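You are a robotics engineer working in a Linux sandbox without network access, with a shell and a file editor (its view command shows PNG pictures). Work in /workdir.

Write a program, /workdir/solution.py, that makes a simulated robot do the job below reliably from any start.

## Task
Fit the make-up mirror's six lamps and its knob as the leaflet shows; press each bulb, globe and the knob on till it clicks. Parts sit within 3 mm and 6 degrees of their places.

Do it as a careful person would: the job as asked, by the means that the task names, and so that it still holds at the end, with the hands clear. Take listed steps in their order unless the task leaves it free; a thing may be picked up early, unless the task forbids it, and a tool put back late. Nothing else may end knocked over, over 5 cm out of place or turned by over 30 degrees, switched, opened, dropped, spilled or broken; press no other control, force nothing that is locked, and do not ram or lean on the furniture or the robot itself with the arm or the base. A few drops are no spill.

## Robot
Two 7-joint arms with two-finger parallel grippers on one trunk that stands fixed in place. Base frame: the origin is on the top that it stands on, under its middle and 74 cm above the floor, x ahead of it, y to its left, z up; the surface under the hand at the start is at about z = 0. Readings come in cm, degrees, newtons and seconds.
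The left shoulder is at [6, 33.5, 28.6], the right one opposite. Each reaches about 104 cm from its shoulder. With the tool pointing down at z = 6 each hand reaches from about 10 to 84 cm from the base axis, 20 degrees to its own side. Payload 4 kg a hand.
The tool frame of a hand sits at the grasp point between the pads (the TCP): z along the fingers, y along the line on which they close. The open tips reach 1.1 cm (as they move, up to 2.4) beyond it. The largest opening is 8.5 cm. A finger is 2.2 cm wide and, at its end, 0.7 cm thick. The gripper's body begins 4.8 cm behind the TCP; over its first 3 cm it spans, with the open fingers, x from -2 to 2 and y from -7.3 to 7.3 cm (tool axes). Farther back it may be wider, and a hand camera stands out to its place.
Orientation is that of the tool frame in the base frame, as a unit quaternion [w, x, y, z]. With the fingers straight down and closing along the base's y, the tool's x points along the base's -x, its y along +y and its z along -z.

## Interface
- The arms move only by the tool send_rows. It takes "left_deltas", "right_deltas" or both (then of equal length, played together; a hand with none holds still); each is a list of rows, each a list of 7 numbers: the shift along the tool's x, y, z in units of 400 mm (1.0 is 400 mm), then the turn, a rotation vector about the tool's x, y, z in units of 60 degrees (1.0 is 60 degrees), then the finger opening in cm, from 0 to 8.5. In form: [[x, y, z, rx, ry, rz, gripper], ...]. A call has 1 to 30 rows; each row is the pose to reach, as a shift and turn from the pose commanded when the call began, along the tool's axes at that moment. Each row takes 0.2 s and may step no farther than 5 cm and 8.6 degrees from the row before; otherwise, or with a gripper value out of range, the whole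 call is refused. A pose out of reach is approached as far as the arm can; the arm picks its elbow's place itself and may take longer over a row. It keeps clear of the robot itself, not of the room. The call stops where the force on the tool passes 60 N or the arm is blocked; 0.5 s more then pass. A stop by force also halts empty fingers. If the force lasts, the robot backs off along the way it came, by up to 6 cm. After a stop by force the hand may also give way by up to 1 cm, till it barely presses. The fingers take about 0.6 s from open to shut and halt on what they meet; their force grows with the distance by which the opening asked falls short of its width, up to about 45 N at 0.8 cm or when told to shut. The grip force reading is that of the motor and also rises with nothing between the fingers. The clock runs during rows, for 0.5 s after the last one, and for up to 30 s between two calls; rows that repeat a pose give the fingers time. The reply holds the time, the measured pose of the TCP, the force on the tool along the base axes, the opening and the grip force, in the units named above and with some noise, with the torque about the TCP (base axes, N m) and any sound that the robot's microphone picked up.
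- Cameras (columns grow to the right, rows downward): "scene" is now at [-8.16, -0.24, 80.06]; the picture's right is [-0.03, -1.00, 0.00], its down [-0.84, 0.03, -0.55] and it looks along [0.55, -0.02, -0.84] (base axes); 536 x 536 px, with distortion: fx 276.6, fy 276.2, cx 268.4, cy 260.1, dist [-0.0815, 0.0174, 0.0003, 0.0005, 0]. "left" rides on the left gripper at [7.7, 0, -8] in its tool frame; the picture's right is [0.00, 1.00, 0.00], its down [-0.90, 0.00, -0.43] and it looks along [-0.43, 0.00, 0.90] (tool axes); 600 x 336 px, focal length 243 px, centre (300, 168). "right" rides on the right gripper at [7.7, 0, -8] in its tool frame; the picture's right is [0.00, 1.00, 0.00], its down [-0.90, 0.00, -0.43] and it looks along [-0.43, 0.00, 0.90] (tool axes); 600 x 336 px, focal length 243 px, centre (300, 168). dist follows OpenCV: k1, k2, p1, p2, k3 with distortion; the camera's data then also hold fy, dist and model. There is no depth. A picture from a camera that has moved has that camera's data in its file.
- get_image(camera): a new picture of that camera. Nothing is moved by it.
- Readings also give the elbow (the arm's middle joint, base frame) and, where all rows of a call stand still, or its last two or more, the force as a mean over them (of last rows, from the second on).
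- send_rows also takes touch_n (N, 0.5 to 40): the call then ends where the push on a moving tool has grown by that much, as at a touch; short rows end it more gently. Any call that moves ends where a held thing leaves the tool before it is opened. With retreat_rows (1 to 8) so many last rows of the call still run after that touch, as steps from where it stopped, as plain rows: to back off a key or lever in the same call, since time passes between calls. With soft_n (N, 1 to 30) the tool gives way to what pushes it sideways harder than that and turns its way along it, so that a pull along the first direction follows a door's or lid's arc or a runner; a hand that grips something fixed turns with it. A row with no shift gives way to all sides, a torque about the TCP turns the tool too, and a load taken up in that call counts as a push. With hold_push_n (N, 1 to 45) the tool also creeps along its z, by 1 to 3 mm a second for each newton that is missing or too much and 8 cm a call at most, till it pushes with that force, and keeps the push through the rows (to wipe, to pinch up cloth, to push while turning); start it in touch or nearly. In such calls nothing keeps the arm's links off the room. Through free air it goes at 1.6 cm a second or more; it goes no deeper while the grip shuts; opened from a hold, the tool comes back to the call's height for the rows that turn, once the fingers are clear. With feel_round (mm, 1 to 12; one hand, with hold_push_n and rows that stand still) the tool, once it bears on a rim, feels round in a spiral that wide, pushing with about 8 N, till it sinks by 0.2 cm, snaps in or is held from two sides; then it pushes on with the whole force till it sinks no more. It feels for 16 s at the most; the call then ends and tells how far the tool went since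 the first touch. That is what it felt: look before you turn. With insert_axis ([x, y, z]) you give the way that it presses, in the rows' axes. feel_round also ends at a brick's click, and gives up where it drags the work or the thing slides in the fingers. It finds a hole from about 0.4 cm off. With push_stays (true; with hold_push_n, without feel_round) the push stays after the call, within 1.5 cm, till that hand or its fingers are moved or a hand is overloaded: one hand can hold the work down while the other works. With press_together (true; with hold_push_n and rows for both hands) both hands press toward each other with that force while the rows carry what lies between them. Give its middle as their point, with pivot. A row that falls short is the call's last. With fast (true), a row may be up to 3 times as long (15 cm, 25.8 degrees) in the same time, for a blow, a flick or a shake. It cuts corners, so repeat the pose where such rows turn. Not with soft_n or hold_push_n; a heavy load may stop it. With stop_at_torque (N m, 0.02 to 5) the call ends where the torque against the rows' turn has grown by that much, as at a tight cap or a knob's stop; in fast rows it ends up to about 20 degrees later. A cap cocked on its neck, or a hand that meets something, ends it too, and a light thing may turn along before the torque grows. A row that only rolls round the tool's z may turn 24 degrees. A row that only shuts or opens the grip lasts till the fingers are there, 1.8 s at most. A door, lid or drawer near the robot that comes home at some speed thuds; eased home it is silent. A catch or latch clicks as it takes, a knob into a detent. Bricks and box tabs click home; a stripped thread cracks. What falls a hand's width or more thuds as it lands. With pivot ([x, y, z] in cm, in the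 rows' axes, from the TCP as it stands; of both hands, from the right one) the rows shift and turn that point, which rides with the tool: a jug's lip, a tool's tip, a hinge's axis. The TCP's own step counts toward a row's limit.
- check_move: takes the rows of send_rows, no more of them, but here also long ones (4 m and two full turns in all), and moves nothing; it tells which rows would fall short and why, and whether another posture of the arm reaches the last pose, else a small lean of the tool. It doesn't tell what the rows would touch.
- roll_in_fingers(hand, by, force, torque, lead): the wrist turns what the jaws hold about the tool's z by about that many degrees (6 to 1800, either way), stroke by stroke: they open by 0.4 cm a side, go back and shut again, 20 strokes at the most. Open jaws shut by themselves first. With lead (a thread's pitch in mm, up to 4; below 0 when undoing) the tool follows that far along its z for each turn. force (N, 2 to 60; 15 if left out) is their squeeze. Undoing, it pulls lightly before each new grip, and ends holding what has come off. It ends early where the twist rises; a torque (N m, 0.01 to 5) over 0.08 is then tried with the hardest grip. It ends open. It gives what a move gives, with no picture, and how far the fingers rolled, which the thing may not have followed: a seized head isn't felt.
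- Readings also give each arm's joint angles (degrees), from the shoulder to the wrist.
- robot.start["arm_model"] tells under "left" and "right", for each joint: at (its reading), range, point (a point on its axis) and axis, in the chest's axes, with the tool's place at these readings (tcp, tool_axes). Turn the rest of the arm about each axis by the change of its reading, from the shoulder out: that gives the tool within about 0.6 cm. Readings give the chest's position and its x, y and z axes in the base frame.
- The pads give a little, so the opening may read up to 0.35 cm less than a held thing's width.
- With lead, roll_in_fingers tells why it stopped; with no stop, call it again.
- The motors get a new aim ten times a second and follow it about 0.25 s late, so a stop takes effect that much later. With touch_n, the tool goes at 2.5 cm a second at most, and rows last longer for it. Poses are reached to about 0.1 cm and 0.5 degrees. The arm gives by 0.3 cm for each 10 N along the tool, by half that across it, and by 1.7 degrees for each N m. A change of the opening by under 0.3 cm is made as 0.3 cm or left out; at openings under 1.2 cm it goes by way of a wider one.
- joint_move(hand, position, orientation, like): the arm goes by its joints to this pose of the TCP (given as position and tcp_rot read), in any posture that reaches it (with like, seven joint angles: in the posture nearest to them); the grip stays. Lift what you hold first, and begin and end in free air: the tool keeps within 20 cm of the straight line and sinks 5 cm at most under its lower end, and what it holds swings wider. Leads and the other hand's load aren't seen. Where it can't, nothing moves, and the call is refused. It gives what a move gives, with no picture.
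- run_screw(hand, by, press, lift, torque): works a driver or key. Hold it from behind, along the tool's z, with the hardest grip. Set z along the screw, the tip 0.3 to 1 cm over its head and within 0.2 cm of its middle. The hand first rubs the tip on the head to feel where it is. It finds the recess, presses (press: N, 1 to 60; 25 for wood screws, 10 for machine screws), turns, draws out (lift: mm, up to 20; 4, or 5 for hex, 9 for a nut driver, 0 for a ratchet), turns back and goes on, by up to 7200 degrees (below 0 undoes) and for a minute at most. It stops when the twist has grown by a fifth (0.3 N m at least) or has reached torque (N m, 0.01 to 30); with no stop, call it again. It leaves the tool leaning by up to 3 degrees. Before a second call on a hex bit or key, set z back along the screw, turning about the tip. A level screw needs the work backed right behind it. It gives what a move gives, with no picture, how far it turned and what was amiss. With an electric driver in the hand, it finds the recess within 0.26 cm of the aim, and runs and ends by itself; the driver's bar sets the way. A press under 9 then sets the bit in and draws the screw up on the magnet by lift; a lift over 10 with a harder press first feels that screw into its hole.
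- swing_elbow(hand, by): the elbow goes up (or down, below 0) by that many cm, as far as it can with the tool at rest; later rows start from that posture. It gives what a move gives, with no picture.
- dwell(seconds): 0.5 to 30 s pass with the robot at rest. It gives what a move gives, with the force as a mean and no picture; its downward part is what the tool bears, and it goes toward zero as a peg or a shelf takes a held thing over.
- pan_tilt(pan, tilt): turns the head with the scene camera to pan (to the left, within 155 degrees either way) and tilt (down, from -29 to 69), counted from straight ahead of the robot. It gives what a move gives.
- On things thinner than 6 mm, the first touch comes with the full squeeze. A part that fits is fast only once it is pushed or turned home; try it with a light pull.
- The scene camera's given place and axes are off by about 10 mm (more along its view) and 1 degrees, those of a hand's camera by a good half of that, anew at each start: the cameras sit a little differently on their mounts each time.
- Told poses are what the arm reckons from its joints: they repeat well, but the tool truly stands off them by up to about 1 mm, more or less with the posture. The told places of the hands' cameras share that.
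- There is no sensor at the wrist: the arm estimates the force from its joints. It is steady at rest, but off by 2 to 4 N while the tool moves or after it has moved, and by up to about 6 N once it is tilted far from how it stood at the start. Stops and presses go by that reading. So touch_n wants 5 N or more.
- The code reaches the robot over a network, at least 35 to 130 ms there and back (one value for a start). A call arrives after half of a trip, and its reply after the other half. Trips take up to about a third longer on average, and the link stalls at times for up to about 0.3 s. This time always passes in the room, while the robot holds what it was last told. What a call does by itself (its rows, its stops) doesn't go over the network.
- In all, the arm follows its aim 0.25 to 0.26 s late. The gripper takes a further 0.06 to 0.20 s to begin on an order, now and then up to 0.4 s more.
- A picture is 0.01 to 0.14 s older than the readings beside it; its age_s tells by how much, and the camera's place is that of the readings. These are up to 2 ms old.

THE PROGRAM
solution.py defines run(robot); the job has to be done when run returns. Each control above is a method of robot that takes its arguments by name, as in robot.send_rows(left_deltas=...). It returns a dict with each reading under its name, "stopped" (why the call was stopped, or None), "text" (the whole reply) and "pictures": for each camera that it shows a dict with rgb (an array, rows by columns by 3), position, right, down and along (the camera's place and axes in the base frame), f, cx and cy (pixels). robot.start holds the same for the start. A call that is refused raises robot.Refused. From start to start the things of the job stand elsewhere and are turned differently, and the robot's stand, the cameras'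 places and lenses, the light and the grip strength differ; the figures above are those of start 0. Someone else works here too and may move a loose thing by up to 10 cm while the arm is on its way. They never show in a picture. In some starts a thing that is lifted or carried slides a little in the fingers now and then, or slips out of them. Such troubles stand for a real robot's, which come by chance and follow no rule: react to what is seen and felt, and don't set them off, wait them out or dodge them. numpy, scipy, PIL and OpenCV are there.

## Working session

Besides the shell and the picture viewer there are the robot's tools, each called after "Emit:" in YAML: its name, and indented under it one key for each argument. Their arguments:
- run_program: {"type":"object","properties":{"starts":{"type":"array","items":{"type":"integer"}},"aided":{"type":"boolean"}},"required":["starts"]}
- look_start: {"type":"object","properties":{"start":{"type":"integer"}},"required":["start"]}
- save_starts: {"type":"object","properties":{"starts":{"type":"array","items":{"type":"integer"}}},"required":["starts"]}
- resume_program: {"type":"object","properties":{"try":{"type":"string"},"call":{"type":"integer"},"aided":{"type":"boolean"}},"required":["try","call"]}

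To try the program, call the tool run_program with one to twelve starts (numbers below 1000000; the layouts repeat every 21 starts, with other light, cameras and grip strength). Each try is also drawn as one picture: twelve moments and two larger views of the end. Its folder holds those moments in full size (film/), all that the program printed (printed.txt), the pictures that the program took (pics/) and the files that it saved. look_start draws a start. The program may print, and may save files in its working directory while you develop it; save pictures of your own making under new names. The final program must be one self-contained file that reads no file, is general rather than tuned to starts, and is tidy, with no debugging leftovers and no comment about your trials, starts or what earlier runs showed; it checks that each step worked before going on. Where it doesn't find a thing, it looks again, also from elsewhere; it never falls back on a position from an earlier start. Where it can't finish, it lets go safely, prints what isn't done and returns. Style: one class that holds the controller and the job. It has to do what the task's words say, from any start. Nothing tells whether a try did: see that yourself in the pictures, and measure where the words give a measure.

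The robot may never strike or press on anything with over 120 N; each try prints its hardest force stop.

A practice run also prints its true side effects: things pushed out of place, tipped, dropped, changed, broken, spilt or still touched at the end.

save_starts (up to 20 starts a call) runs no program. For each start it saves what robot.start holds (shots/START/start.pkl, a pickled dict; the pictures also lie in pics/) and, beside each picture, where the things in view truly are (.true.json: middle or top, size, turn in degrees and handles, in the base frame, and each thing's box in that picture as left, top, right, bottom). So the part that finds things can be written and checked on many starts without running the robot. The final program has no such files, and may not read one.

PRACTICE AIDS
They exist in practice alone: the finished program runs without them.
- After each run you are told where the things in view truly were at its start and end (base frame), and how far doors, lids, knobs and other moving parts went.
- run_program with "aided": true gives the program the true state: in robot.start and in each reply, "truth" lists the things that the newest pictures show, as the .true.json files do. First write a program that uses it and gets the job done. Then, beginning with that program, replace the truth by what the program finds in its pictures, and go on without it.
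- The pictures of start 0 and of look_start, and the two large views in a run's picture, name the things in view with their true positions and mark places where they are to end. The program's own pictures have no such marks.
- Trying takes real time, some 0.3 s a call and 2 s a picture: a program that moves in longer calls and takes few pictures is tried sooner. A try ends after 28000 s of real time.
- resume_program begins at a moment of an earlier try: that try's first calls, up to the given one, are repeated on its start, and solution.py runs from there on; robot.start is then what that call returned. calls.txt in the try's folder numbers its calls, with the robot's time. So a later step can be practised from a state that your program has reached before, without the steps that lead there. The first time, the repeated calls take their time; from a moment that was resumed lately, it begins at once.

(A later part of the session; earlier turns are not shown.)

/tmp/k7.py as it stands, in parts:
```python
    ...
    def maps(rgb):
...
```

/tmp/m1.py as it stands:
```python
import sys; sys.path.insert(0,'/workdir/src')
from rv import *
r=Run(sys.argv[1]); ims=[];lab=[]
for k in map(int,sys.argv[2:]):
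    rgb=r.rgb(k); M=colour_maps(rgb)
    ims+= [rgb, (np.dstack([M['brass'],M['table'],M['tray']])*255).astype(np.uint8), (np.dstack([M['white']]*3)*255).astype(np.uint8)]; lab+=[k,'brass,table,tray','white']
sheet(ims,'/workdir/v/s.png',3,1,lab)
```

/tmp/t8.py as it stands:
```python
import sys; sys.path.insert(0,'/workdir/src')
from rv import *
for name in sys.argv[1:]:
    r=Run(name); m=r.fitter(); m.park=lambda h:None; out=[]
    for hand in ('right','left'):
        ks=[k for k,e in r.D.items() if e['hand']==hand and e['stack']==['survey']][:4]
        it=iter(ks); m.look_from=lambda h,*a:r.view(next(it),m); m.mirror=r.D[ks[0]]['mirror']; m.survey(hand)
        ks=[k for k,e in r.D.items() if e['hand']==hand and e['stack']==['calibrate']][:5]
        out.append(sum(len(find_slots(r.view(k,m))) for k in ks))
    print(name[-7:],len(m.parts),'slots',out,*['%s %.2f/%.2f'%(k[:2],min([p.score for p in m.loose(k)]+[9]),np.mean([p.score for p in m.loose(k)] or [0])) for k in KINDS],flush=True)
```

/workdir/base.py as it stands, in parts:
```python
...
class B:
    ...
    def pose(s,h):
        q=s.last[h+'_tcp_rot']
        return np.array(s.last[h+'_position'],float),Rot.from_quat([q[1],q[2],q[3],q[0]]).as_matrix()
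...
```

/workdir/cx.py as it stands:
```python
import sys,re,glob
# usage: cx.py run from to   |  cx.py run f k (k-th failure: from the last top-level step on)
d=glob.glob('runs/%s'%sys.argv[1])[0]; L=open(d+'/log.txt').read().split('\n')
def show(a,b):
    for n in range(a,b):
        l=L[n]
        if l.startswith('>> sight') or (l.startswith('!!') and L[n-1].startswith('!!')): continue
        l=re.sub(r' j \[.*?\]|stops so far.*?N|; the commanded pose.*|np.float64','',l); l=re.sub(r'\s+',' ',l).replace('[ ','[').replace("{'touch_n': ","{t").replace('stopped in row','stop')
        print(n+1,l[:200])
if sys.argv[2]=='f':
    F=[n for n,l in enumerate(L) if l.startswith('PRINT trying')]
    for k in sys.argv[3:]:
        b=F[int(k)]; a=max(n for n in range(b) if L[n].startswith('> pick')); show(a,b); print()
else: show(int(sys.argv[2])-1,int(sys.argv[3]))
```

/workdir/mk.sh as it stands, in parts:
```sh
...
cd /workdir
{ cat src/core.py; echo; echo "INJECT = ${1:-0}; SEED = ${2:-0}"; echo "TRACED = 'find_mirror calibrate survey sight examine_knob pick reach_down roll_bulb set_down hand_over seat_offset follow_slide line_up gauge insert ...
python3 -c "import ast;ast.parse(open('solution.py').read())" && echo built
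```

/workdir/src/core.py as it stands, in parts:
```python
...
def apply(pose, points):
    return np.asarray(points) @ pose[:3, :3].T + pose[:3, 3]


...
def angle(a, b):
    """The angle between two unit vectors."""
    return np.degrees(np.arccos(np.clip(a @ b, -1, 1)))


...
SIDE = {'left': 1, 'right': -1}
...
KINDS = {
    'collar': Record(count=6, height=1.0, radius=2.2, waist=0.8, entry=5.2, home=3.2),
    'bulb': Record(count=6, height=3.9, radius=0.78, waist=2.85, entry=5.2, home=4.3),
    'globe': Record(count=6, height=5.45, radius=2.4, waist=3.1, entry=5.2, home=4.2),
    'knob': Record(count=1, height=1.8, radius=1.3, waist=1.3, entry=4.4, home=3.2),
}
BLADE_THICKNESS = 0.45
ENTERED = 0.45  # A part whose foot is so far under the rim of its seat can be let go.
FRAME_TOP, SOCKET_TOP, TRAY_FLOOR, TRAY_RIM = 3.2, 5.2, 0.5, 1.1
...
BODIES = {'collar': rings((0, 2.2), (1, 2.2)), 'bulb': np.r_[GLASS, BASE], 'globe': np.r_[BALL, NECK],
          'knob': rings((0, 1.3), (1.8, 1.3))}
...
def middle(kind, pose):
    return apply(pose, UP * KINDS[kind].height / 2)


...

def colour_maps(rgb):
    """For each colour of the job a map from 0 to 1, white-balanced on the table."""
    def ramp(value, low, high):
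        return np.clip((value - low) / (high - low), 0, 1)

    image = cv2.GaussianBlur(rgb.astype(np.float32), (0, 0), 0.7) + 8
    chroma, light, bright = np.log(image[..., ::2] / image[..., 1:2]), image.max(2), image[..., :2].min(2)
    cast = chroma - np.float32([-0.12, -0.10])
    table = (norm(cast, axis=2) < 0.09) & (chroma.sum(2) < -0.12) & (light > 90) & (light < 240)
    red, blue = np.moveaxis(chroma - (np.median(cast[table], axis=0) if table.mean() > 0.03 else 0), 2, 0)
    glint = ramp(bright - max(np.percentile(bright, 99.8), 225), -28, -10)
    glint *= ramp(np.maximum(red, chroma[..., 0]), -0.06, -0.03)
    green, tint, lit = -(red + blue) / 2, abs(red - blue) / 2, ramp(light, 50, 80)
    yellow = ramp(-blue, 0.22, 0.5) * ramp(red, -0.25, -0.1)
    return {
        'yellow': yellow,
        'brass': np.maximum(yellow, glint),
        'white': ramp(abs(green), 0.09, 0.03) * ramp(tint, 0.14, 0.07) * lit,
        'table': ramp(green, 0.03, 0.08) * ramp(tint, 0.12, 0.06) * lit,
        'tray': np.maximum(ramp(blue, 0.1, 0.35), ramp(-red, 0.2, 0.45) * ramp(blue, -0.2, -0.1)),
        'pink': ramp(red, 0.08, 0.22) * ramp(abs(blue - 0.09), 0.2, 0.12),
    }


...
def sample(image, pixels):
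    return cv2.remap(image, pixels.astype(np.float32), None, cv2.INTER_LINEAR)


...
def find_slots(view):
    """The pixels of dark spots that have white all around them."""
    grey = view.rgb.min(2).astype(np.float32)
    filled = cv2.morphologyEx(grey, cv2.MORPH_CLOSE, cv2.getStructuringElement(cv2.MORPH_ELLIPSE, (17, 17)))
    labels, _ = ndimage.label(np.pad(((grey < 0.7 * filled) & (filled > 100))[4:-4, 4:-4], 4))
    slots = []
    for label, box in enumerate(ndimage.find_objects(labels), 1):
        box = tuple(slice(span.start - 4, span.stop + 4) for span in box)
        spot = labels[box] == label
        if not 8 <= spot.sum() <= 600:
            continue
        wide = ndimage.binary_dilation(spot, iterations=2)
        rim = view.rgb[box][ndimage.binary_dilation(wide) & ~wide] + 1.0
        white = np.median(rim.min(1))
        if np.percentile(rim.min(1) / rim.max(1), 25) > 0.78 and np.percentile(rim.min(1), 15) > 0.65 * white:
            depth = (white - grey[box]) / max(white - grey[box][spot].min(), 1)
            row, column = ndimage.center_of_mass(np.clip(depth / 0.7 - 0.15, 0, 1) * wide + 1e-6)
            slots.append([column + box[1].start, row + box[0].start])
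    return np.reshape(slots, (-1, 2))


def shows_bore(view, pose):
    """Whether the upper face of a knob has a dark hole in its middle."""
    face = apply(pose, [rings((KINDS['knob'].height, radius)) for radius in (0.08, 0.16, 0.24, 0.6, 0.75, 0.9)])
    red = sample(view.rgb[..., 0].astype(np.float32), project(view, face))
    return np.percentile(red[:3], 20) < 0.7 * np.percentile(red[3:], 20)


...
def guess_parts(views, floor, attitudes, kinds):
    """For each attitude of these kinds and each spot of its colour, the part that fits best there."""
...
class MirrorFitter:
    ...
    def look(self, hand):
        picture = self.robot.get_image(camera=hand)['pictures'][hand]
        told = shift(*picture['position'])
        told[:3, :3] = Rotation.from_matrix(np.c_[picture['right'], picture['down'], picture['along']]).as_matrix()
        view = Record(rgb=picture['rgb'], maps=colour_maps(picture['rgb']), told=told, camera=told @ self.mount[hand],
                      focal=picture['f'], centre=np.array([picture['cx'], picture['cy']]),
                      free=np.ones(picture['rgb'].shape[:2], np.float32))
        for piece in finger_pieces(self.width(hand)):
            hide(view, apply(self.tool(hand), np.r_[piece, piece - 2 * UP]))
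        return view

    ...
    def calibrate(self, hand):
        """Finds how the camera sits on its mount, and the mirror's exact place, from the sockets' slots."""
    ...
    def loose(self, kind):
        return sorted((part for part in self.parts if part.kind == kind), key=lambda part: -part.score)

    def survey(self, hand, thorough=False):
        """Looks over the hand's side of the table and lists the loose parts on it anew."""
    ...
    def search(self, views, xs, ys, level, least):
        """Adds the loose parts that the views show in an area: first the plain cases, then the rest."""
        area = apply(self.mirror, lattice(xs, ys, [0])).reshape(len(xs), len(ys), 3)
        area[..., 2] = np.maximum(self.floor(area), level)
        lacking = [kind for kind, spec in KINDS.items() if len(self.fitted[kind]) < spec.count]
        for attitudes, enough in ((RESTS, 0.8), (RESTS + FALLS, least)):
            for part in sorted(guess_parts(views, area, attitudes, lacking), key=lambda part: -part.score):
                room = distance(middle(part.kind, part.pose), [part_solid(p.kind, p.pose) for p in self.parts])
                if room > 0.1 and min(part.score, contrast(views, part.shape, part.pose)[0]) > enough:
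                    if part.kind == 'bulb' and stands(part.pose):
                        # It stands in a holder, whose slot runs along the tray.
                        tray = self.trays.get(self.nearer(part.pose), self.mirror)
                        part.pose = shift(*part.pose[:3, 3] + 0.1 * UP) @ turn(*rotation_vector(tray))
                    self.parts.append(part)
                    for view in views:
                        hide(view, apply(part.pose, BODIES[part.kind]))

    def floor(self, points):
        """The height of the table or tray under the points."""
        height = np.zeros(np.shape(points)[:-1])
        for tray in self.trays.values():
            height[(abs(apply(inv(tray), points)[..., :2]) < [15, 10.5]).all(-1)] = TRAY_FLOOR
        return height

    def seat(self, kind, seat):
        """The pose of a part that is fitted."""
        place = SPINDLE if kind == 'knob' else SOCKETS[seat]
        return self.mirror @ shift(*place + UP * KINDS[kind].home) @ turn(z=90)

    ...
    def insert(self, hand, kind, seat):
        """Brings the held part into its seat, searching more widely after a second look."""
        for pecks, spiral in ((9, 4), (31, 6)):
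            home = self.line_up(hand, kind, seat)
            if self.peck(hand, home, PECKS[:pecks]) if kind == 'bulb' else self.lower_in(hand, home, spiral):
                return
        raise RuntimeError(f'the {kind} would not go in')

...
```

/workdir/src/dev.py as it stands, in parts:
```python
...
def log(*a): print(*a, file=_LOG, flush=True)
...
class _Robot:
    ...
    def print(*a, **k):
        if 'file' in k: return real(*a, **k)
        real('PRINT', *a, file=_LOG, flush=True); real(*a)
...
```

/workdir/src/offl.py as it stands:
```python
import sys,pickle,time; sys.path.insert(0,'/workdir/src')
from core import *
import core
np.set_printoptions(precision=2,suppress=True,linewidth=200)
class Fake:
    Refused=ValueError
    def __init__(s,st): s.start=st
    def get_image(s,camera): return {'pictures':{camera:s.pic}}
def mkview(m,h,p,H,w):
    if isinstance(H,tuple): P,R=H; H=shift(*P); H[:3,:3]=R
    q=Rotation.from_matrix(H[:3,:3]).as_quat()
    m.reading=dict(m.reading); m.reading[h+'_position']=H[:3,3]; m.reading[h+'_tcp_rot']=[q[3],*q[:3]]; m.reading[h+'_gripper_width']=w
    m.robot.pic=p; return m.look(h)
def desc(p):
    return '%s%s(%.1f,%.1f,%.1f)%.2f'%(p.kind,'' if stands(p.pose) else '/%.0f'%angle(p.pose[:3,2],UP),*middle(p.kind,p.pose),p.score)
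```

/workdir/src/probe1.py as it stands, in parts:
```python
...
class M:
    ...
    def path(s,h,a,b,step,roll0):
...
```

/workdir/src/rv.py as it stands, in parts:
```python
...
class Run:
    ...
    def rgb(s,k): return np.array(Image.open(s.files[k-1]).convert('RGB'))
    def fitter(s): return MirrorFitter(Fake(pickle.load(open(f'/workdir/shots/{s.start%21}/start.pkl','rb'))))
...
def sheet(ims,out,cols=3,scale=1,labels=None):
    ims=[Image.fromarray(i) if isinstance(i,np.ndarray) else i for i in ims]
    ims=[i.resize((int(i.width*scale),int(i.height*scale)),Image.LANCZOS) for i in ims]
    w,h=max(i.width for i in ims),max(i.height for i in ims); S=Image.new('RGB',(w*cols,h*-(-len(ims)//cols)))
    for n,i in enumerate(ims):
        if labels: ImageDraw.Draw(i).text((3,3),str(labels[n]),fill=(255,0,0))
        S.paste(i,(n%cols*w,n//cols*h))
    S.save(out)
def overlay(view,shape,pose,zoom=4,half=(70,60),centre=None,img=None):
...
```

```bash
cd /workdir && python3 - <<'E'
s=open('src/core.py').read()
i=s.index("def colour_maps(rgb):"); j=s.index("    green, tint, lit =")
new='''def balanced(rgb):
    """The picture without the camera's colour cast, which shows on the mint table. Highlights stay white."""
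    image = cv2.GaussianBlur(rgb.astype(np.float32), (0, 0), 0.7) + 8
    cast, light = np.log(image / image[..., 1:2]) - TABLE_COLOUR, image.max(2)
    table = (abs(cast.sum(2) + 0.05) < 0.14) & (abs(cast[..., 0] - cast[..., 2]) < 0.4) & (light > 90) & (light < 240)
    cast = np.median(cast[table], axis=0) if table.mean() > 0.02 else np.zeros(3)
    return np.minimum(rgb * np.exp(cast.max() - cast), 255).astype(np.float32)


def colour_maps(rgb):
    """For each colour of the job a map from 0 to 1."""
    def ramp(value, low, high):
        return np.clip((value - low) / (high - low), 0, 1)

    image = cv2.GaussianBlur(rgb, (0, 0), 0.7) + 8
    red, _, blue = np.moveaxis(np.log(image / image[..., 1:2]), 2, 0)
    light, bright = image.max(2), image[..., :2].min(2)
    glint = ramp(bright - max(np.percentile(bright, 99.8), 225), -28, -10) * ramp(red, -0.06, -0.03)
'''
s=s[:i]+new+s[j:]
s=s.replace("BLADE_THICKNESS = 0.45\n","TABLE_COLOUR = np.float32([-0.12, 0, -0.10])  # The logarithm of each channel over the green one.\nBLADE_THICKNESS = 0.45\n")
a="""        view = Record(rgb=picture['rgb'], maps=colour_maps(picture['rgb']), told=told, camera=told @ self.mount[hand],
                      focal=picture['f'], centre=np.array([picture['cx'], picture['cy']]),
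                      free=np.ones(picture['rgb'].shape[:2], np.float32))
"""
b="""        rgb = balanced(picture['rgb'])
        view = Record(rgb=rgb, maps=colour_maps(rgb), told=told, camera=told @ self.mount[hand], focal=picture['f'],
                      centre=np.array([picture['cx'], picture['cy']]), free=np.ones(rgb.shape[:2], np.float32))
"""
assert a in s; s=s.replace(a,b)
s=s.replace("grey = view.rgb.min(2).astype(np.float32)","grey = view.rgb.min(2)").replace("sample(view.rgb[..., 0].astype(np.float32), ","sample(view.rgb[..., 0].copy(), ")
open('src/core.py','w').write(s)
E
awk 'length>120' src/core.py; sed -i 's/M=colour_maps(rgb)/rgb=balanced(rgb); M=colour_maps(rgb); rgb=rgb.astype(np.uint8)/' /tmp/m1.py
R="$(ls runs | grep -E '^02[47]_' | tr '\n' ' ')"; set -- $R; (OMP_NUM_THREADS=1 python3 /tmp/t8.py ${@:1:12} > /tmp/a1.txt &  OMP_NUM_THREADS=1 python3 /tmp/t8.py ${@:13:12} > /tmp/a2.txt; wait); cat /tmp/a1.txt /tmp/a2.txt > /tmp/after.txt; paste -d'|' <(cut -c5- /tmp/before.txt | sed 's/slots \[.*\]//') <(cut -c8- /tmp/after.txt); python3 /tmp/m1.py 027_start112 14 41 42
```

```text
100 19  co 0.84/0.93 bu 0.86/0.95 gl 0.91/0.93 kn 0.80/0.80| 19 slots [173, 520] co 0.84/0.93 bu 0.86/0.95 gl 0.90/0.93 kn 0.80/0.80
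101 19  co 0.85/0.94 bu 0.78/0.89 gl 0.91/0.94 kn 0.82/0.82| 19 slots [106, 197] co 0.85/0.94 bu 0.78/0.89 gl 0.91/0.94 kn 0.82/0.82
102 19  co 0.86/0.92 bu 0.73/0.88 gl 0.88/0.92 kn 0.75/0.75| 19 slots [126, 236] co 0.86/0.92 bu 0.72/0.88 gl 0.88/0.92 kn 0.75/0.75
103 19  co 0.78/0.87 bu 0.68/0.85 gl 0.83/0.89 kn 0.73/0.73| 19 slots [100, 167] co 0.78/0.87 bu 0.68/0.85 gl 0.83/0.89 kn 0.73/0.73
104 19  co 0.82/0.92 bu 0.82/0.91 gl 0.92/0.95 kn 0.80/0.80| 19 slots [82, 254] co 0.82/0.93 bu 0.83/0.91 gl 0.92/0.95 kn 0.80/0.80
105 19  co 0.88/0.95 bu 0.77/0.90 gl 0.86/0.93 kn 0.81/0.81| 19 slots [75, 565] co 0.87/0.95 bu 0.78/0.90 gl 0.90/0.94 kn 0.81/0.81
106 19  co 0.86/0.93 bu 0.73/0.86 gl 0.90/0.94 kn 0.70/0.70| 19 slots [96, 260] co 0.86/0.94 bu 0.75/0.87 gl 0.90/0.94 kn 0.71/0.71
107 19  co 0.83/0.92 bu 0.81/0.92 gl 0.77/0.87 kn 0.74/0.74| 19 slots [85, 495] co 0.84/0.92 bu 0.81/0.92 gl 0.77/0.87 kn 0.74/0.74
108 19  co 0.84/0.93 bu 0.72/0.89 gl 0.88/0.94 kn 0.84/0.84| 19 slots [113, 306] co 0.84/0.93 bu 0.72/0.88 gl 0.88/0.94 kn 0.84/0.84
109 19  co 0.84/0.91 bu 0.83/0.91 gl 0.90/0.92 kn 0.75/0.75| 19 slots [101, 80] co 0.84/0.91 bu 0.83/0.91 gl 0.90/0.92 kn 0.75/0.75
110 19  co 0.84/0.94 bu 0.78/0.92 gl 0.90/0.95 kn 0.83/0.83| 19 slots [138, 164] co 0.84/0.94 bu 0.77/0.91 gl 0.89/0.95 kn 0.83/0.83
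111 19  co 0.89/0.96 bu 0.77/0.93 gl 0.87/0.93 kn 0.83/0.83| 19 slots [252, 587] co 0.89/0.96 bu 0.77/0.93 gl 0.88/0.93 kn 0.83/0.83
100 19  co 0.84/0.93 bu 0.84/0.94 gl 0.90/0.93 kn 0.79/0.79| 19 slots [189, 516] co 0.84/0.93 bu 0.84/0.94 gl 0.90/0.93 kn 0.79/0.79
112 17  co 0.56/0.86 bu 0.68/0.90 gl 0.52/0.77 kn 0.75/0.75| 19 slots [98, 264] co 0.85/0.92 bu 0.60/0.85 gl 0.87/0.93 kn 0.75/0.75
113 19  co 0.80/0.88 bu 0.81/0.93 gl 0.87/0.91 kn 0.71/0.71| 19 slots [96, 63] co 0.80/0.88 bu 0.81/0.93 gl 0.87/0.91 kn 0.71/0.71
114 19  co 0.83/0.90 bu 0.74/0.88 gl 0.88/0.92 kn 0.75/0.75| 19 slots [113, 61] co 0.83/0.91 bu 0.72/0.88 gl 0.87/0.92 kn 0.76/0.76
115 19  co 0.85/0.93 bu 0.81/0.90 gl 0.90/0.94 kn 0.82/0.82| 19 slots [72, 177] co 0.85/0.93 bu 0.81/0.90 gl 0.90/0.94 kn 0.82/0.82
116 19  co 0.84/0.92 bu 0.83/0.90 gl 0.92/0.95 kn 0.83/0.83| 19 slots [74, 268] co 0.84/0.92 bu 0.83/0.90 gl 0.92/0.95 kn 0.83/0.83
117 19  co 0.84/0.91 bu 0.77/0.90 gl 0.86/0.93 kn 0.78/0.78| 19 slots [80, 71] co 0.83/0.91 bu 0.77/0.89 gl 0.84/0.92 kn 0.77/0.77
118 19  co 0.84/0.91 bu 0.76/0.89 gl 0.83/0.90 kn 0.81/0.81| 19 slots [84, 67] co 0.84/0.91 bu 0.76/0.89 gl 0.83/0.90 kn 0.81/0.81
119 19  co 0.85/0.91 bu 0.79/0.87 gl 0.89/0.93 kn 0.74/0.74| 19 slots [75, 97] co 0.85/0.91 bu 0.79/0.87 gl 0.89/0.93 kn 0.73/0.73
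120 19  co 0.83/0.91 bu 0.80/0.90 gl 0.86/0.91 kn 0.67/0.67| 19 slots [57, 99] co 0.83/0.91 bu 0.80/0.90 gl 0.86/0.91 kn 0.67/0.67
122 19  co 0.89/0.94 bu 0.77/0.88 gl 0.89/0.94 kn 0.79/0.79| 19 slots [123, 114] co 0.89/0.94 bu 0.77/0.88 gl 0.89/0.94 kn 0.78/0.78
202 19  co 0.76/0.92 bu 0.79/0.91 gl 0.87/0.93 kn 0.82/0.82| 19 slots [62, 484] co 0.76/0.92 bu 0.79/0.91 gl 0.87/0.93 kn 0.82/0.82
```

View /workdir/v/s.png

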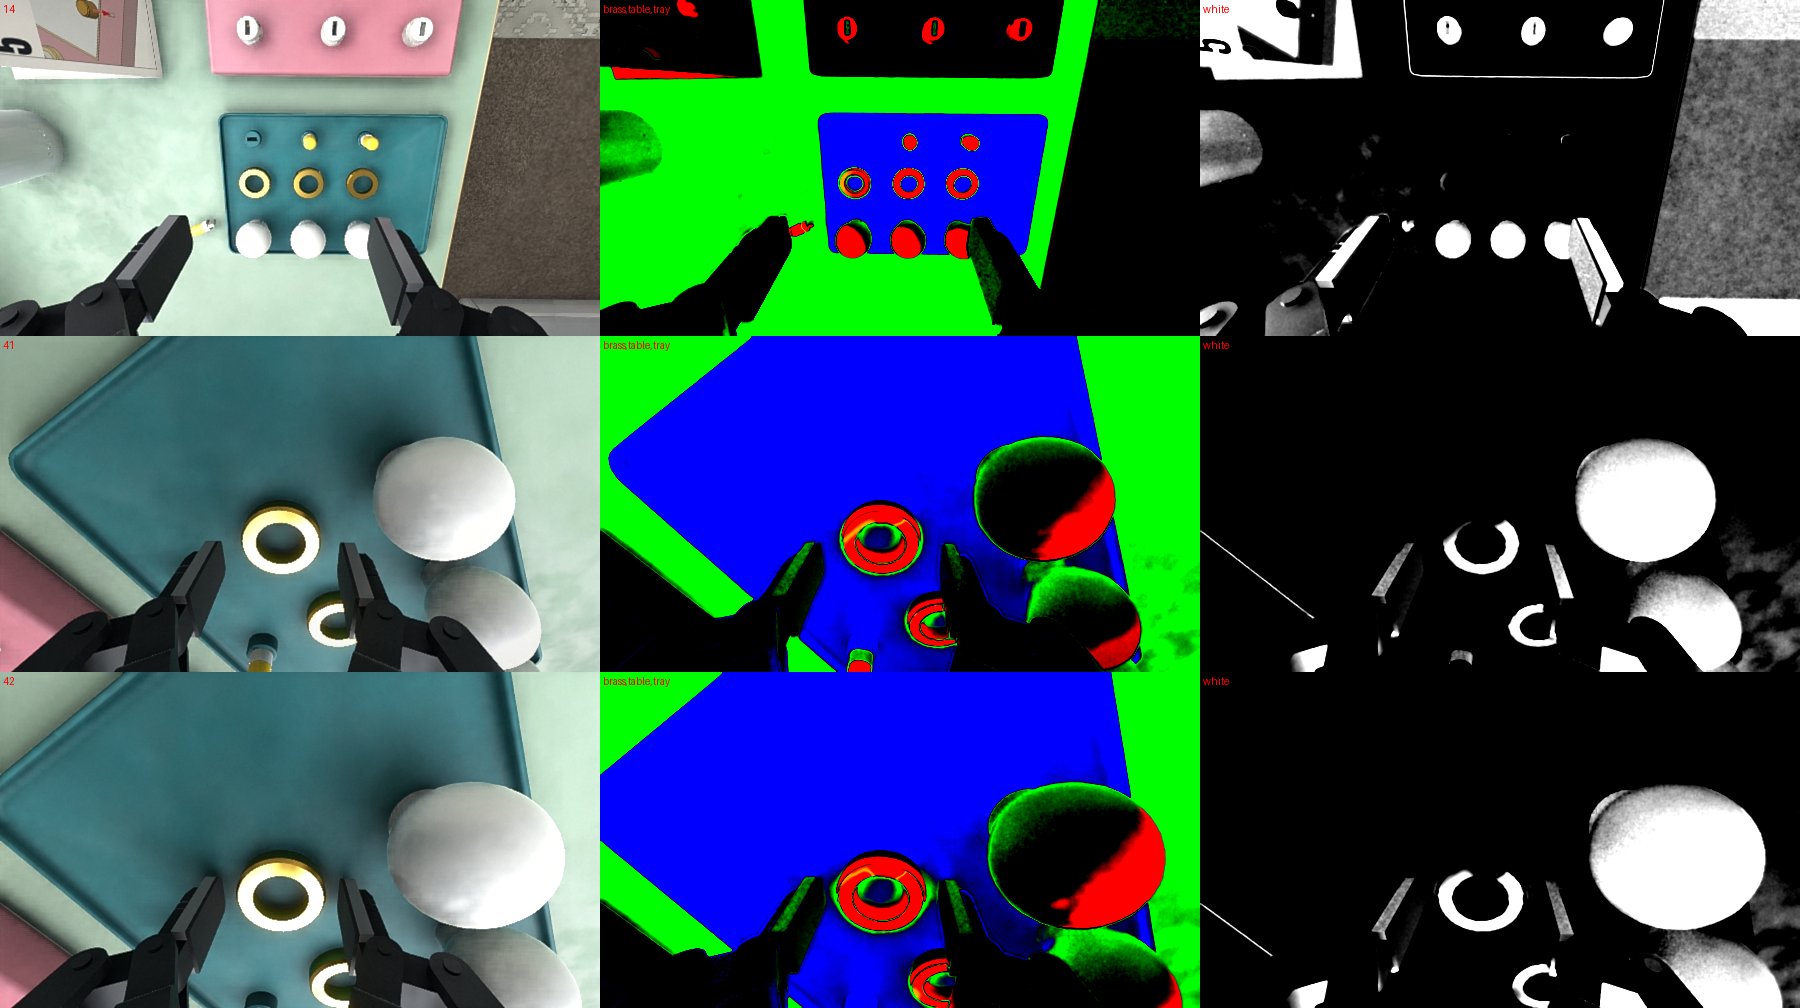

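```bash
cd /workdir && cat > /tmp/t9.py <<'E'
import sys; sys.path.insert(0,'/workdir/src')
from rv import *
rng=np.random.default_rng(0)
V={'same':lambda a:a,'bright':lambda a:a*1.15,'dark':lambda a:a*.6,'warm':lambda a:a*[1.12,1,.89],'cool':lambda a:a*[.89,1,1.12],'green':lambda a:a*[.95,1,.95],'magenta':lambda a:a*[1.04,1,1.04],
   'blur':lambda a:cv2.GaussianBlur(a,(0,0),1.2),'grain':lambda a:a+rng.normal(0,7,a.shape)}
for name in sys.argv[1:]:
  ref=None
  for vn,f in V.items():
    r=Run(name); raw=r.rgb; r.rgb=lambda k:np.clip(f(raw(k).astype(np.float32)),0,255).astype(np.uint8)
    m=r.fitter(); m.park=lambda h:None; out=[]
    for hand in ('right','left'):
        ks=[k for k,e in r.D.items() if e['hand']==hand and e['stack']==['calibrate']]
        it=iter(ks); m.mirror=r.D[ks[0]]['mirror']; keep=m.mount[hand]
        def lf(h,*a):
            k=next(it); mir=m.mirror; v=r.view(k,m); m.mirror=mir; return v
        m.look_from=lf
        try: m.calibrate(hand); cal=m.mount[hand]
        except (RuntimeError,StopIteration): cal=None
        ks=[k for k,e in r.D.items() if e['hand']==hand and e['stack']==['survey']][:4]
        out.append('FAIL' if cal is None else '%.2f'%norm((cal-r.D[ks[0]]['mount'])[:3,3]))
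        it=iter(ks); m.look_from=lambda h,*a:r.view(next(it),m); m.mirror=r.D[ks[0]]['mirror']; m.survey(hand)
    ref=ref or m.parts
    bad=[desc(p) for p in m.parts if not any(q.kind==p.kind and norm(middle(p.kind,p.pose)-middle(q.kind,q.pose))<.3 and angle(p.pose[:3,2],q.pose[:3,2])<10 for q in ref)]
    print(name[-3:],vn,len(m.parts),'cal',*out,*['%s %.2f'%(k[:2],min([p.score for p in m.loose(k)]+[9])) for k in KINDS],*bad,flush=True)
E
(OMP_NUM_THREADS=1 python3 /tmp/t9.py 027_start114 024_start103 > /tmp/a1.txt &  OMP_NUM_THREADS=1 python3 /tmp/t9.py 027_start122 024_start107 > /tmp/a2.txt; wait); cat /tmp/a1.txt /tmp/a2.txt
```

```text
114 same 19 cal 0.00 0.00 co 0.83 bu 0.72 gl 0.87 kn 0.76
114 bright 20 cal 0.00 0.01 co 0.68 bu 0.52 gl 0.86 kn 0.78 collar/60(29.8,0.3,4.1)0.68
114 dark 19 cal 0.00 0.00 co 0.81 bu 0.73 gl 0.87 kn 0.55
114 warm 20 cal 0.00 0.01 co 0.67 bu 0.57 gl 0.87 kn 0.78 collar/81(29.6,-0.7,2.8)0.67
114 cool 19 cal 0.00 0.00 co 0.83 bu 0.70 gl 0.88 kn 0.76
114 green 19 cal 0.00 0.00 co 0.83 bu 0.73 gl 0.86 kn 0.71
114 magenta 19 cal 0.00 0.00 co 0.83 bu 0.68 gl 0.86 kn 0.77
114 blur 19 cal 0.01 0.01 co 0.73 bu 0.69 gl 0.80 kn 0.66
114 grain 19 cal 0.00 0.01 co 0.82 bu 0.68 gl 0.76 kn 0.76
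103 same 19 cal 0.00 0.00 co 0.78 bu 0.68 gl 0.83 kn 0.73
103 bright 19 cal 0.01 0.00 co 0.78 bu 0.67 gl 0.84 kn 0.74 bulb/90(23.9,27.6,0.8)0.67
103 dark 19 cal 0.00 0.00 co 0.56 bu 0.68 gl 0.81 kn 0.71 bulb/90(43.9,22.8,1.3)0.74 bulb/90(23.9,27.6,0.8)0.68
103 warm 19 cal 0.01 0.00 co 0.78 bu 0.68 gl 0.83 kn 0.74 bulb/90(23.9,27.6,0.8)0.68
103 cool 19 cal 0.01 0.00 co 0.78 bu 0.67 gl 0.83 kn 0.73 bulb/90(23.9,27.6,0.8)0.67
103 green 19 cal 0.00 0.00 co 0.79 bu 0.67 gl 0.68 kn 0.76 bulb/90(43.9,22.8,1.3)0.74 bulb/90(23.9,27.6,0.8)0.67
103 magenta 19 cal 0.00 0.00 co 0.78 bu 0.68 gl 0.83 kn 0.74
103 blur 19 cal 0.01 0.01 co 0.71 bu 0.64 gl 0.82 kn 0.65 bulb/90(23.9,27.7,0.8)0.64
103 grain 19 cal 0.00 0.00 co 0.77 bu 0.61 gl 0.75 kn 0.73 bulb/90(43.9,22.8,1.3)0.72 bulb/90(23.9,27.6,0.8)0.61
122 same 19 cal 0.00 0.00 co 0.89 bu 0.77 gl 0.89 kn 0.78
122 bright 19 cal 0.01 0.00 co 0.88 bu 0.75 gl 0.87 kn 0.79
122 dark 19 cal 0.00 0.00 co 0.61 bu 0.77 gl 0.87 kn 0.76
122 warm 19 cal 0.01 0.00 co 0.89 bu 0.77 gl 0.88 kn 0.79
122 cool 19 cal 0.01 0.00 co 0.89 bu 0.76 gl 0.88 kn 0.79
122 green 19 cal 0.00 0.00 co 0.89 bu 0.66 gl 0.74 kn 0.80
122 magenta 19 cal 0.00 0.00 co 0.89 bu 0.77 gl 0.90 kn 0.79
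122 blur 19 cal 0.01 0.01 co 0.73 bu 0.69 gl 0.85 kn 0.69
122 grain 19 cal 0.00 0.00 co 0.88 bu 0.72 gl 0.82 kn 0.76
107 same 19 cal 0.00 0.00 co 0.84 bu 0.81 gl 0.77 kn 0.74
107 bright 19 cal 0.01 0.00 co 0.85 bu 0.81 gl 0.71 kn 0.75
107 dark 19 cal 0.00 0.00 co 0.62 bu 0.84 gl 0.75 kn 0.61
107 warm 19 cal 0.00 0.00 co 0.84 bu 0.82 gl 0.77 kn 0.75
107 cool 19 cal 0.00 0.00 co 0.85 bu 0.82 gl 0.73 kn 0.74
107 green 19 cal 0.00 0.00 co 0.83 bu 0.83 gl 0.66 kn 0.75
107 magenta 19 cal 0.00 0.00 co 0.84 bu 0.81 gl 0.77 kn 0.74
107 blur 19 cal 0.02 0.01 co 0.77 bu 0.77 gl 0.73 kn 0.70
107 grain 19 cal 0.00 0.00 co 0.83 bu 0.81 gl 0.74 kn 0.76
```

```bash
cd /workdir && python3 cx.py 027_start117 238 262; echo; python3 cx.py 027_start122 f 1 2;  python3 cx.py 027_start115 f 1 | tail -12
```

```text
238  = moved [0.03 0.05] turned 0.0 
239  #140 222.1 r [43.73 -38.55 2.93] n2 err [0.09 0.01 0.04] [0.1 0.1 0.2] F [0 0 2] w 4.26 
240  #141 223.2 r [43.65 -38.55 9.85] n2 err [0.01 0.01 0.07] [0.1 0.1 0.2] F [-1 0 1] w 4.26 
241  = pick True
242 > fit right collar 3
243 >> insert right collar 3
244 >>> line_up right collar 3
245  #142 225.5 r [49.93 -22.49 9.74] n7 err [0.02 0.03 -0.04] [0. -0. -0.] F [-1 0 0] w 3.5 stop 7 (right hand): the held thing left the tool
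246 !! line_up RuntimeError('the collar slipped out of the right hand')
249 PRINT trying again: the collar slipped out of the right hand
250 > clear_hands
251  #143 226.1 r [49.93 -22.52 9.75] n10 err [5.93 25.48 -14.25] [0.1 0.1 45.2] F [-1 0 0] w 3.5 stop 1 (right hand): the held thing left the tool
252 !! clear_hands RuntimeError('the right arm was stopped: stop 1 (right hand): the held thing left the tool
253 PRINT trying again: the right arm was stopped: stop 1 (right hand): the held thing left the tool
254 > clear_hands
255  #144 228.8 r [43.88 -48.07 24.04] n10 err [-0.12 -0.07 0.04] [0.1 -0.2 -0.3] F [-1 0 2] w 3.5 
256 > survey right
257  #145 230.1 r [43.13 -55.03 24.06] n4 err [0.04 -0.03 0.06] [-0. -0.3 0.2] F [0 0 1] w 3.5 
258  #146 pic 39 right
259  #147 231.9 r [43.04 -43.93 23.95] n5 err [-0.04 0.07 -0.05] [-0.2 -0.1 0. ] F [-1 1 1] w 3.5 
260  #148 pic 40 right
261  #149 234.3 r [43.03 -33.08 24. ] n5 err [-0.04 -0.08 0. ] [-0.1 -0.2 -0.1] F [-2 1 1] w 3.5 
262  #150 pic 41 right

315 > pick right collar(38.3,-27.6,0.5)0.81 grasp([38.35 -27.65 2.39] open 5.1 tilt 0 cost 7.0)
316  #182 298.5 l [44.05 47.9 23.91] n11 err [0.05 -0.1 -0.09] [-0.2 -0.1 -0.1] F [-2 2 0] w 3.08 
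317  #183 303.1 r [38.38 -27.61 9.41] n14 err [0.03 0.04 0.03] [0.2 0.1 -0.1] F [0 0 2] w 5.08 
319  [0. 1. 0. 0. 0. 0.]]
320  #184 pic 51 right
321  = moved [-0.45 0.01] turned 0.0 
322  #185 304.9 r [37.95 -27.69 9.42] n4 err [0.05 -0.05 0.04] [0.1 -0.2 -0.1] F [0 1 2] w 5.08 
323 >> reach_down right collar(37.9,-27.6,0.5)0.81 grasp([37.9 -27.64 2.39] open 5.1 tilt 0 cost 9.5)
324  #186 308.1 r [37.91 -27.66 4.64] n12 err [0.01 -0.02 0.77] [0.1 -0.1 -0.3] F [0 1 3] w 5.08 {t7} stop 12 (right hand): TOUCH
325 !! reach_down RuntimeError('something is in the way of the collar')

353 > pick right collar(38.3,-27.6,0.5)0.81 grasp([38.94 -27.63 2.62] open 5.1 tilt 18 cost 12.5)
354  #205 341.0 l [43.96 48.21 23.88] n11 err [-0.04 0.21 -0.12] [-0.5 0.2 -0. ] F [-1 0 1] w 3.08 
355  #206 345.2 r [38.96 -27.67 9.67] n14 err [0.02 -0.04 0.05] [-0.1 0.1 0.1] F [-1 1 0] w 5.08 
357  [0. 1. 0. 0. 0. 0.]]
358  #207 pic 60 right
359  = moved [-0.49 0.15] turned 0.0 
360  #208 349.2 r [37.92 -27.48 9.23] n14 err [0.06 -0. -0.01] [0. -0. 0.2] F [-2 1 0] w 5.8 
361 >> reach_down right collar(37.9,-27.5,0.5)0.81 grasp([37.86 -27.48 2.39] open 5.8 tilt 0 cost 8.5)
362  #209 352.1 r [37.83 -27.47 3.82] n11 err [-0.03 0.01 -0.05] [0. -0. -0.2] F [0 1 2] w 5.8 {t7} 
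363 >>> sight right collar(37.9,-27.5,0.5)0.81
364  #210 pic 61 right
365  = moved [0.54 -0.25] turned 0.0 
366  #211 353.1 r [38.34 -27.75 3.86] n1 err [-0.06 -0.02 -0.01] [-0.1 0.1 -0.2] F [-1 1 1] w 5.8 
367  #212 354.8 r [38.4 -27.74 3. ] n5 err [-0. -0.01 0.61] [-0.1 0.1 -0.2] F [0 1 2] w 5.8 {t7} stop 5 (right hand): TOUCH
368 !! reach_down RuntimeError('the fingers did not get down beside the collar')

569  #330 507.4 l [49.25 17.38 3.57] n5 err [-0.05 0. 0. ] [0.1 0.1 0.1] F [1 0 1] w 2.29 {t7} 
570 >>> sight left bulb/90(49.2,17.4,1.3)0.81
571  #331 pic 72 left
572  = moved [-0.03 0.01] turned 0.0 
573  #332 508.9 l [49.29 17.37 3.58] n2 err [-0.01 -0.01 0.01] [0.1 0. 0.1] F [1 0 1] w 1.56 
574  #333 510.3 l [49.34 17.43 12.75] n3 err [0.04 0.05 0.07] [0.1 0. -0. ] F [1 -2 -1] w 1.56 
575  = pick False
576 > set_down left 
577  #334 512.3 l [48.14 25.01 12.64] n4 err [0.04 -0.03 -0.04] [-0.2 0.1 -0.1] F [1 0 0] w 1.56 
578  #335 513.5 l [48.11 25.02 10.6 ] n17 err [0.01 -0.02 6.22] [-0.1 0.2 0. ] F [0 -1 1] w 0.6 {t7} stop 5 (left hand): the held thing left the tool
579 !! set_down RuntimeError('the bulb slipped out of the left hand')
```

```bash
cd /workdir && python3 src/rv.py 027_start122 51 60 61 41 42 43; sed -n 368,420p runs/027_start122/log.txt | grep -E "^(>|   =|!!)" | cut -c1-160 | head -20
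```

```text
!! reach_down RuntimeError('the fingers did not get down beside the collar')
!! pick RuntimeError('the fingers did not get down beside the collar')
> clear_hands
> survey right
> survey left
> pick right collar/21(38.4,-27.6,0.9)0.81 grasp([ 38.35 -26.78   2.64] open 5.8 tilt 9 cost 11.8)
>> sight right collar/21(38.4,-27.6,0.9)0.81 [[ 1.  0.  0.  0.  0.  0.]
   = moved [-0.04  0.01] turned 0.8 
>> reach_down right collar/21(38.3,-27.6,0.9)0.81 grasp([ 38.29 -26.77   2.64] open 5.8 tilt 9 cost 11.5)
>>> sight right collar/21(38.3,-27.6,0.9)0.81
   = moved [0.01 0.  ] turned 0.0 
>>> sight right collar/21(38.3,-27.6,0.9)0.81
   = moved [-0.03  0.01] turned 0.0 
   = pick False
> set_down right 
```

View /workdir/v/s.png

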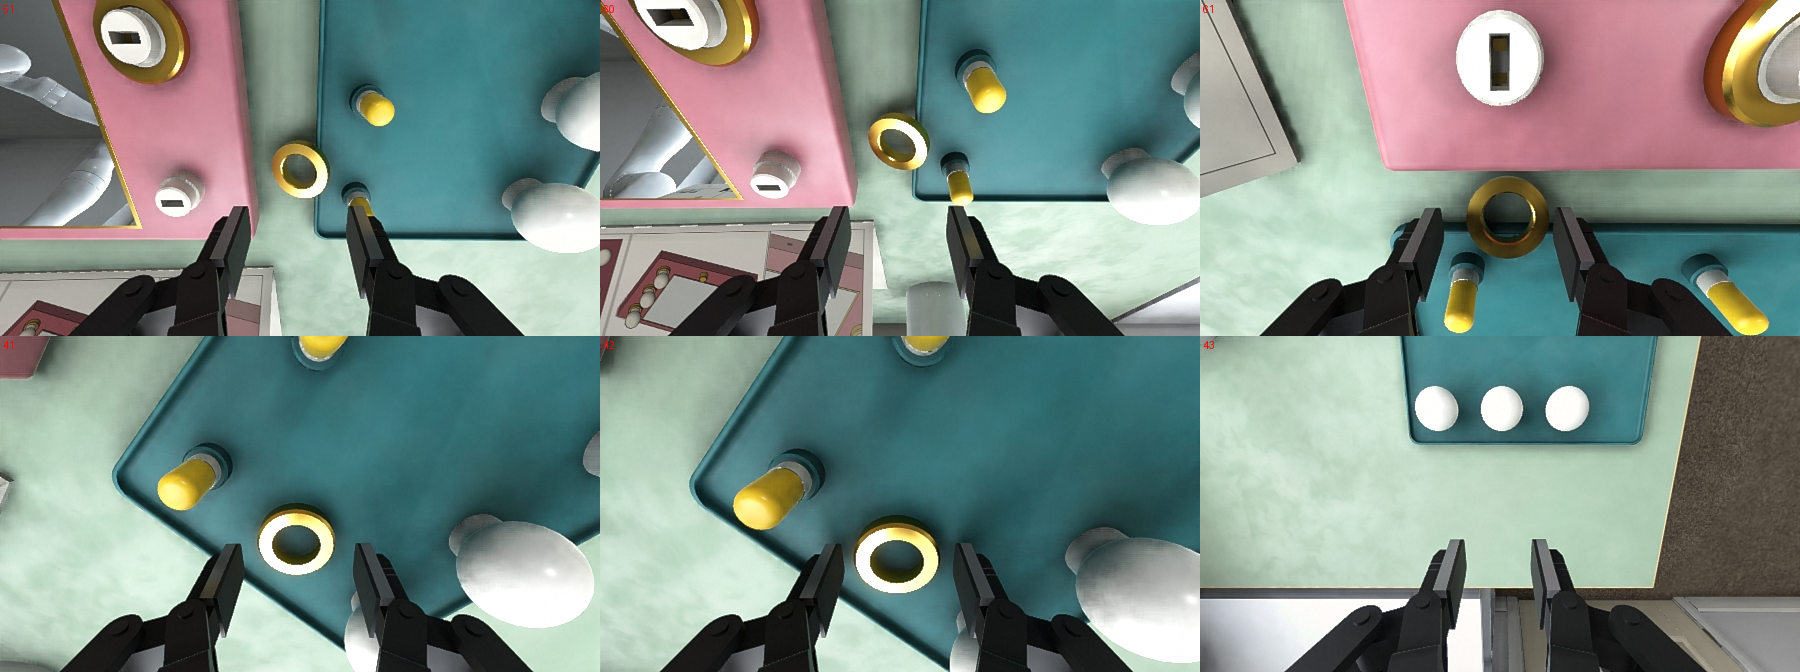

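```bash
cd /workdir && python3 - <<'E'
s=open('src/core.py').read()
a="""            for part in sorted(guess_parts(views, area, attitudes, lacking), key=lambda part: -part.score):
"""
b="""            guesses = list(guess_parts(views, area, attitudes, lacking))
            for part in guesses:
                part.score *= 1 - 0.15 * self.cuts_rim(part)
            for part in sorted(guesses, key=lambda part: -part.score):
"""
assert a in s; s=s.replace(a,b)
a="""    def seat(self, kind, seat):
"""
b="""    def cuts_rim(self, part):
        \"\"\"Whether the part, lying as guessed, would go through the rim of a tray.\"\"\"
        points = apply(part.pose, BODIES[part.kind])
        on_tray = self.floor(points[points[:, 2] < TRAY_RIM - 0.3]) > 0
        return 0.17 * len(on_tray) < on_tray.sum() < 0.83 * len(on_tray)

    def seat(self, kind, seat):
"""
assert a in s; s=s.replace(a,b)
open('src/core.py','w').write(s)
E
cat > /tmp/t10.py <<'E'
import sys; sys.path.insert(0,'/workdir/src')
from rv import *
r=Run('027_start122'); m=r.fitter(); m.park=lambda h:None
ks=[k for k,e in r.D.items() if e['hand']=='right' and e['stack']==['survey']]
for n in (1,2,3):
    kk=ks[4*n:4*n+4]; it=iter(kk); m.look_from=lambda h,*a:r.view(next(it),m); m.mirror=r.D[kk[0]]['mirror']; m.fitted['collar']={3,5}; m.survey('right'); print(kk,*map(desc,m.loose('collar')))
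r=Run('027_start114'); raw=r.rgb; r.rgb=lambda k:np.clip(raw(k)*1.15,0,255).astype(np.uint8); m=r.fitter(); m.park=lambda h:None; ims=[]
for hand in ('right','left'):
    ks=[k for k,e in r.D.items() if e['hand']==hand and e['stack']==['survey']][:4]; vs=[r.view(k,m) for k in ks]
    it=iter(vs); m.look_from=lambda h,*a:next(it); m.mirror=r.D[ks[0]]['mirror']; m.survey(hand); print(*map(desc,m.parts)); print(m.leaflet[hand][:3,3])
    for p in m.parts:
        if norm(p.pose[:2,3]-[30,0])<3 and np.sign(p.pose[1,3]+6)==SIDE[hand]:
            for v in vs[2:]: ims+=[overlay(v,p.shape,p.pose,3,(100,80)),overlay(v,p.shape,p.pose,3,(100,80),img=np.dstack([v.maps['brass']]*3)*255)]
sheet(ims,'/workdir/v/s.png',2)
E
python3 /tmp/t10.py
```

```text
[43, 44, 45, 46] collar/21(38.4,-27.6,0.9)0.82
[52, 53, 54, 55] collar/20(38.4,-27.6,0.9)0.81
[62, 63, 64, 65] collar/21(38.4,-27.6,0.9)0.81
bulb(53.0,-32.1,2.5)1.00 collar(45.2,-38.0,1.0)0.97 collar(52.6,-38.3,1.0)0.97 globe(52.3,-45.7,3.2)0.96 globe(44.8,-45.4,3.2)0.95 bulb(45.5,-31.8,2.5)0.95 globe(37.3,-45.1,3.2)0.93 bulb(38.0,-31.5,2.5)0.87 collar(37.7,-37.6,1.0)0.87
[ 25.1  -21.03   0.  ]
bulb(53.0,-32.1,2.5)1.00 collar(45.2,-38.0,1.0)0.97 collar(52.6,-38.3,1.0)0.97 globe(52.3,-45.7,3.2)0.96 globe(44.8,-45.4,3.2)0.95 bulb(45.5,-31.8,2.5)0.95 globe(37.3,-45.1,3.2)0.93 bulb(38.0,-31.5,2.5)0.87 collar(37.7,-37.6,1.0)0.87 globe(43.8,32.8,3.2)0.96 collar(51.4,25.4,1.0)0.91 globe(36.4,32.9,3.2)0.91 collar(43.9,25.7,1.0)0.88 globe(42.5,41.1,2.7)0.86 bulb/90(55.2,19.9,1.3)0.85 collar(55.7,41.1,0.5)0.83 bulb/90(60.7,20.6,1.3)0.80 knob(57.9,25.4,1.4)0.78 collar/83(30.1,0.5,4.7)0.68 bulb/90(26.5,23.9,0.8)0.52 collar/48(64.8,5.9,1.4)0.50
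[24.98 11.36  0.  ]
```

View /workdir/v/s.png

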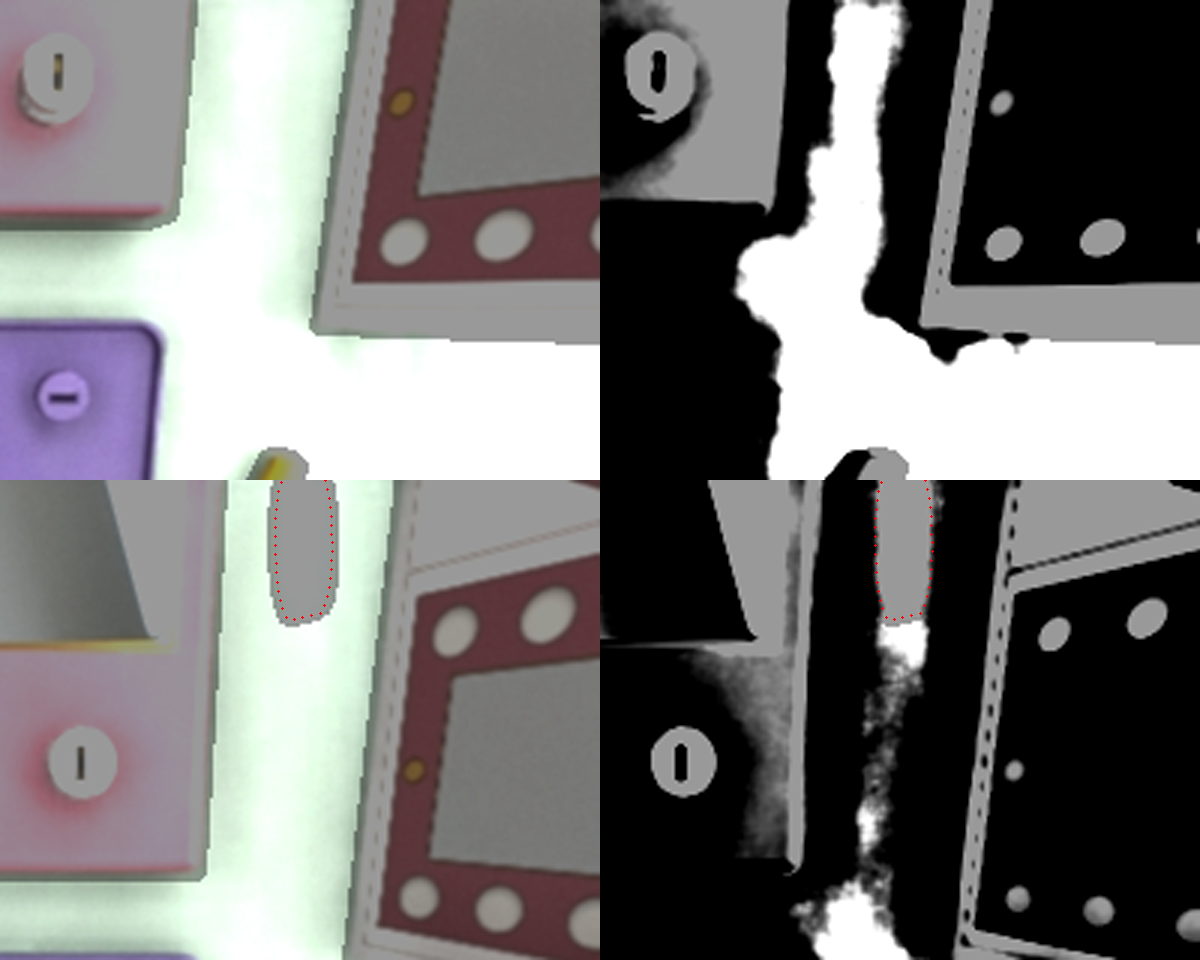

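```bash
cd /workdir && cat > /tmp/c3.py <<'E'
import sys; sys.path.insert(0,'/workdir/src')
from rv import *
out={}
for d in sorted(glob.glob('runs/0*_start*')):
    if not os.path.exists(d+'/data.pkl'): continue
    try: r=Run(os.path.basename(d))
    except Exception: continue
    for h in SIDE:
        ks=[k for k,e in r.D.items() if e['hand']==h and e.get('stack')==['survey']][:4]
        if len(ks)<4: continue
        k=ks[2]; raw=r.rgb(k); a=balanced(raw)
        out[r.start,h]=((a.min(2)>235).mean(),(raw.min(2)>235).mean(),os.path.basename(d),k)
L=sorted(out.items(),key=lambda x:-x[1][0]); print(len(L)); 
for k,v in L[:9]: print(k,np.round(v[:2],3),v[2:])
print(np.median([v[0] for k,v in L]))
sheet([balanced(Run(v[2]).rgb(v[3])).astype(np.uint8) for k,v in L[:6]],'/workdir/v/s.png',3,1,[k for k,v in L[:6]])
E
python3 /tmp/c3.py
```

```text
94
(2, 'right') [0.11 0.02] ('018_start2', 14)
(114, 'left') [0.1  0.05] ('027_start114', 18)
(24, 'right') [0.09 0.08] ('018_start24', 14)
(10, 'right') [0.06 0.06] ('015_start10', 9)
(8, 'right') [0.06 0.05] ('017_start8', 9)
(9, 'right') [0.05 0.04] ('015_start9', 9)
(11, 'right') [0.04 0.  ] ('017_start11', 9)
(106, 'right') [0.03 0.03] ('024_start106', 14)
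(1, 'right') [0.03 0.03] ('019_start1', 14)
0.014288194444444444
```

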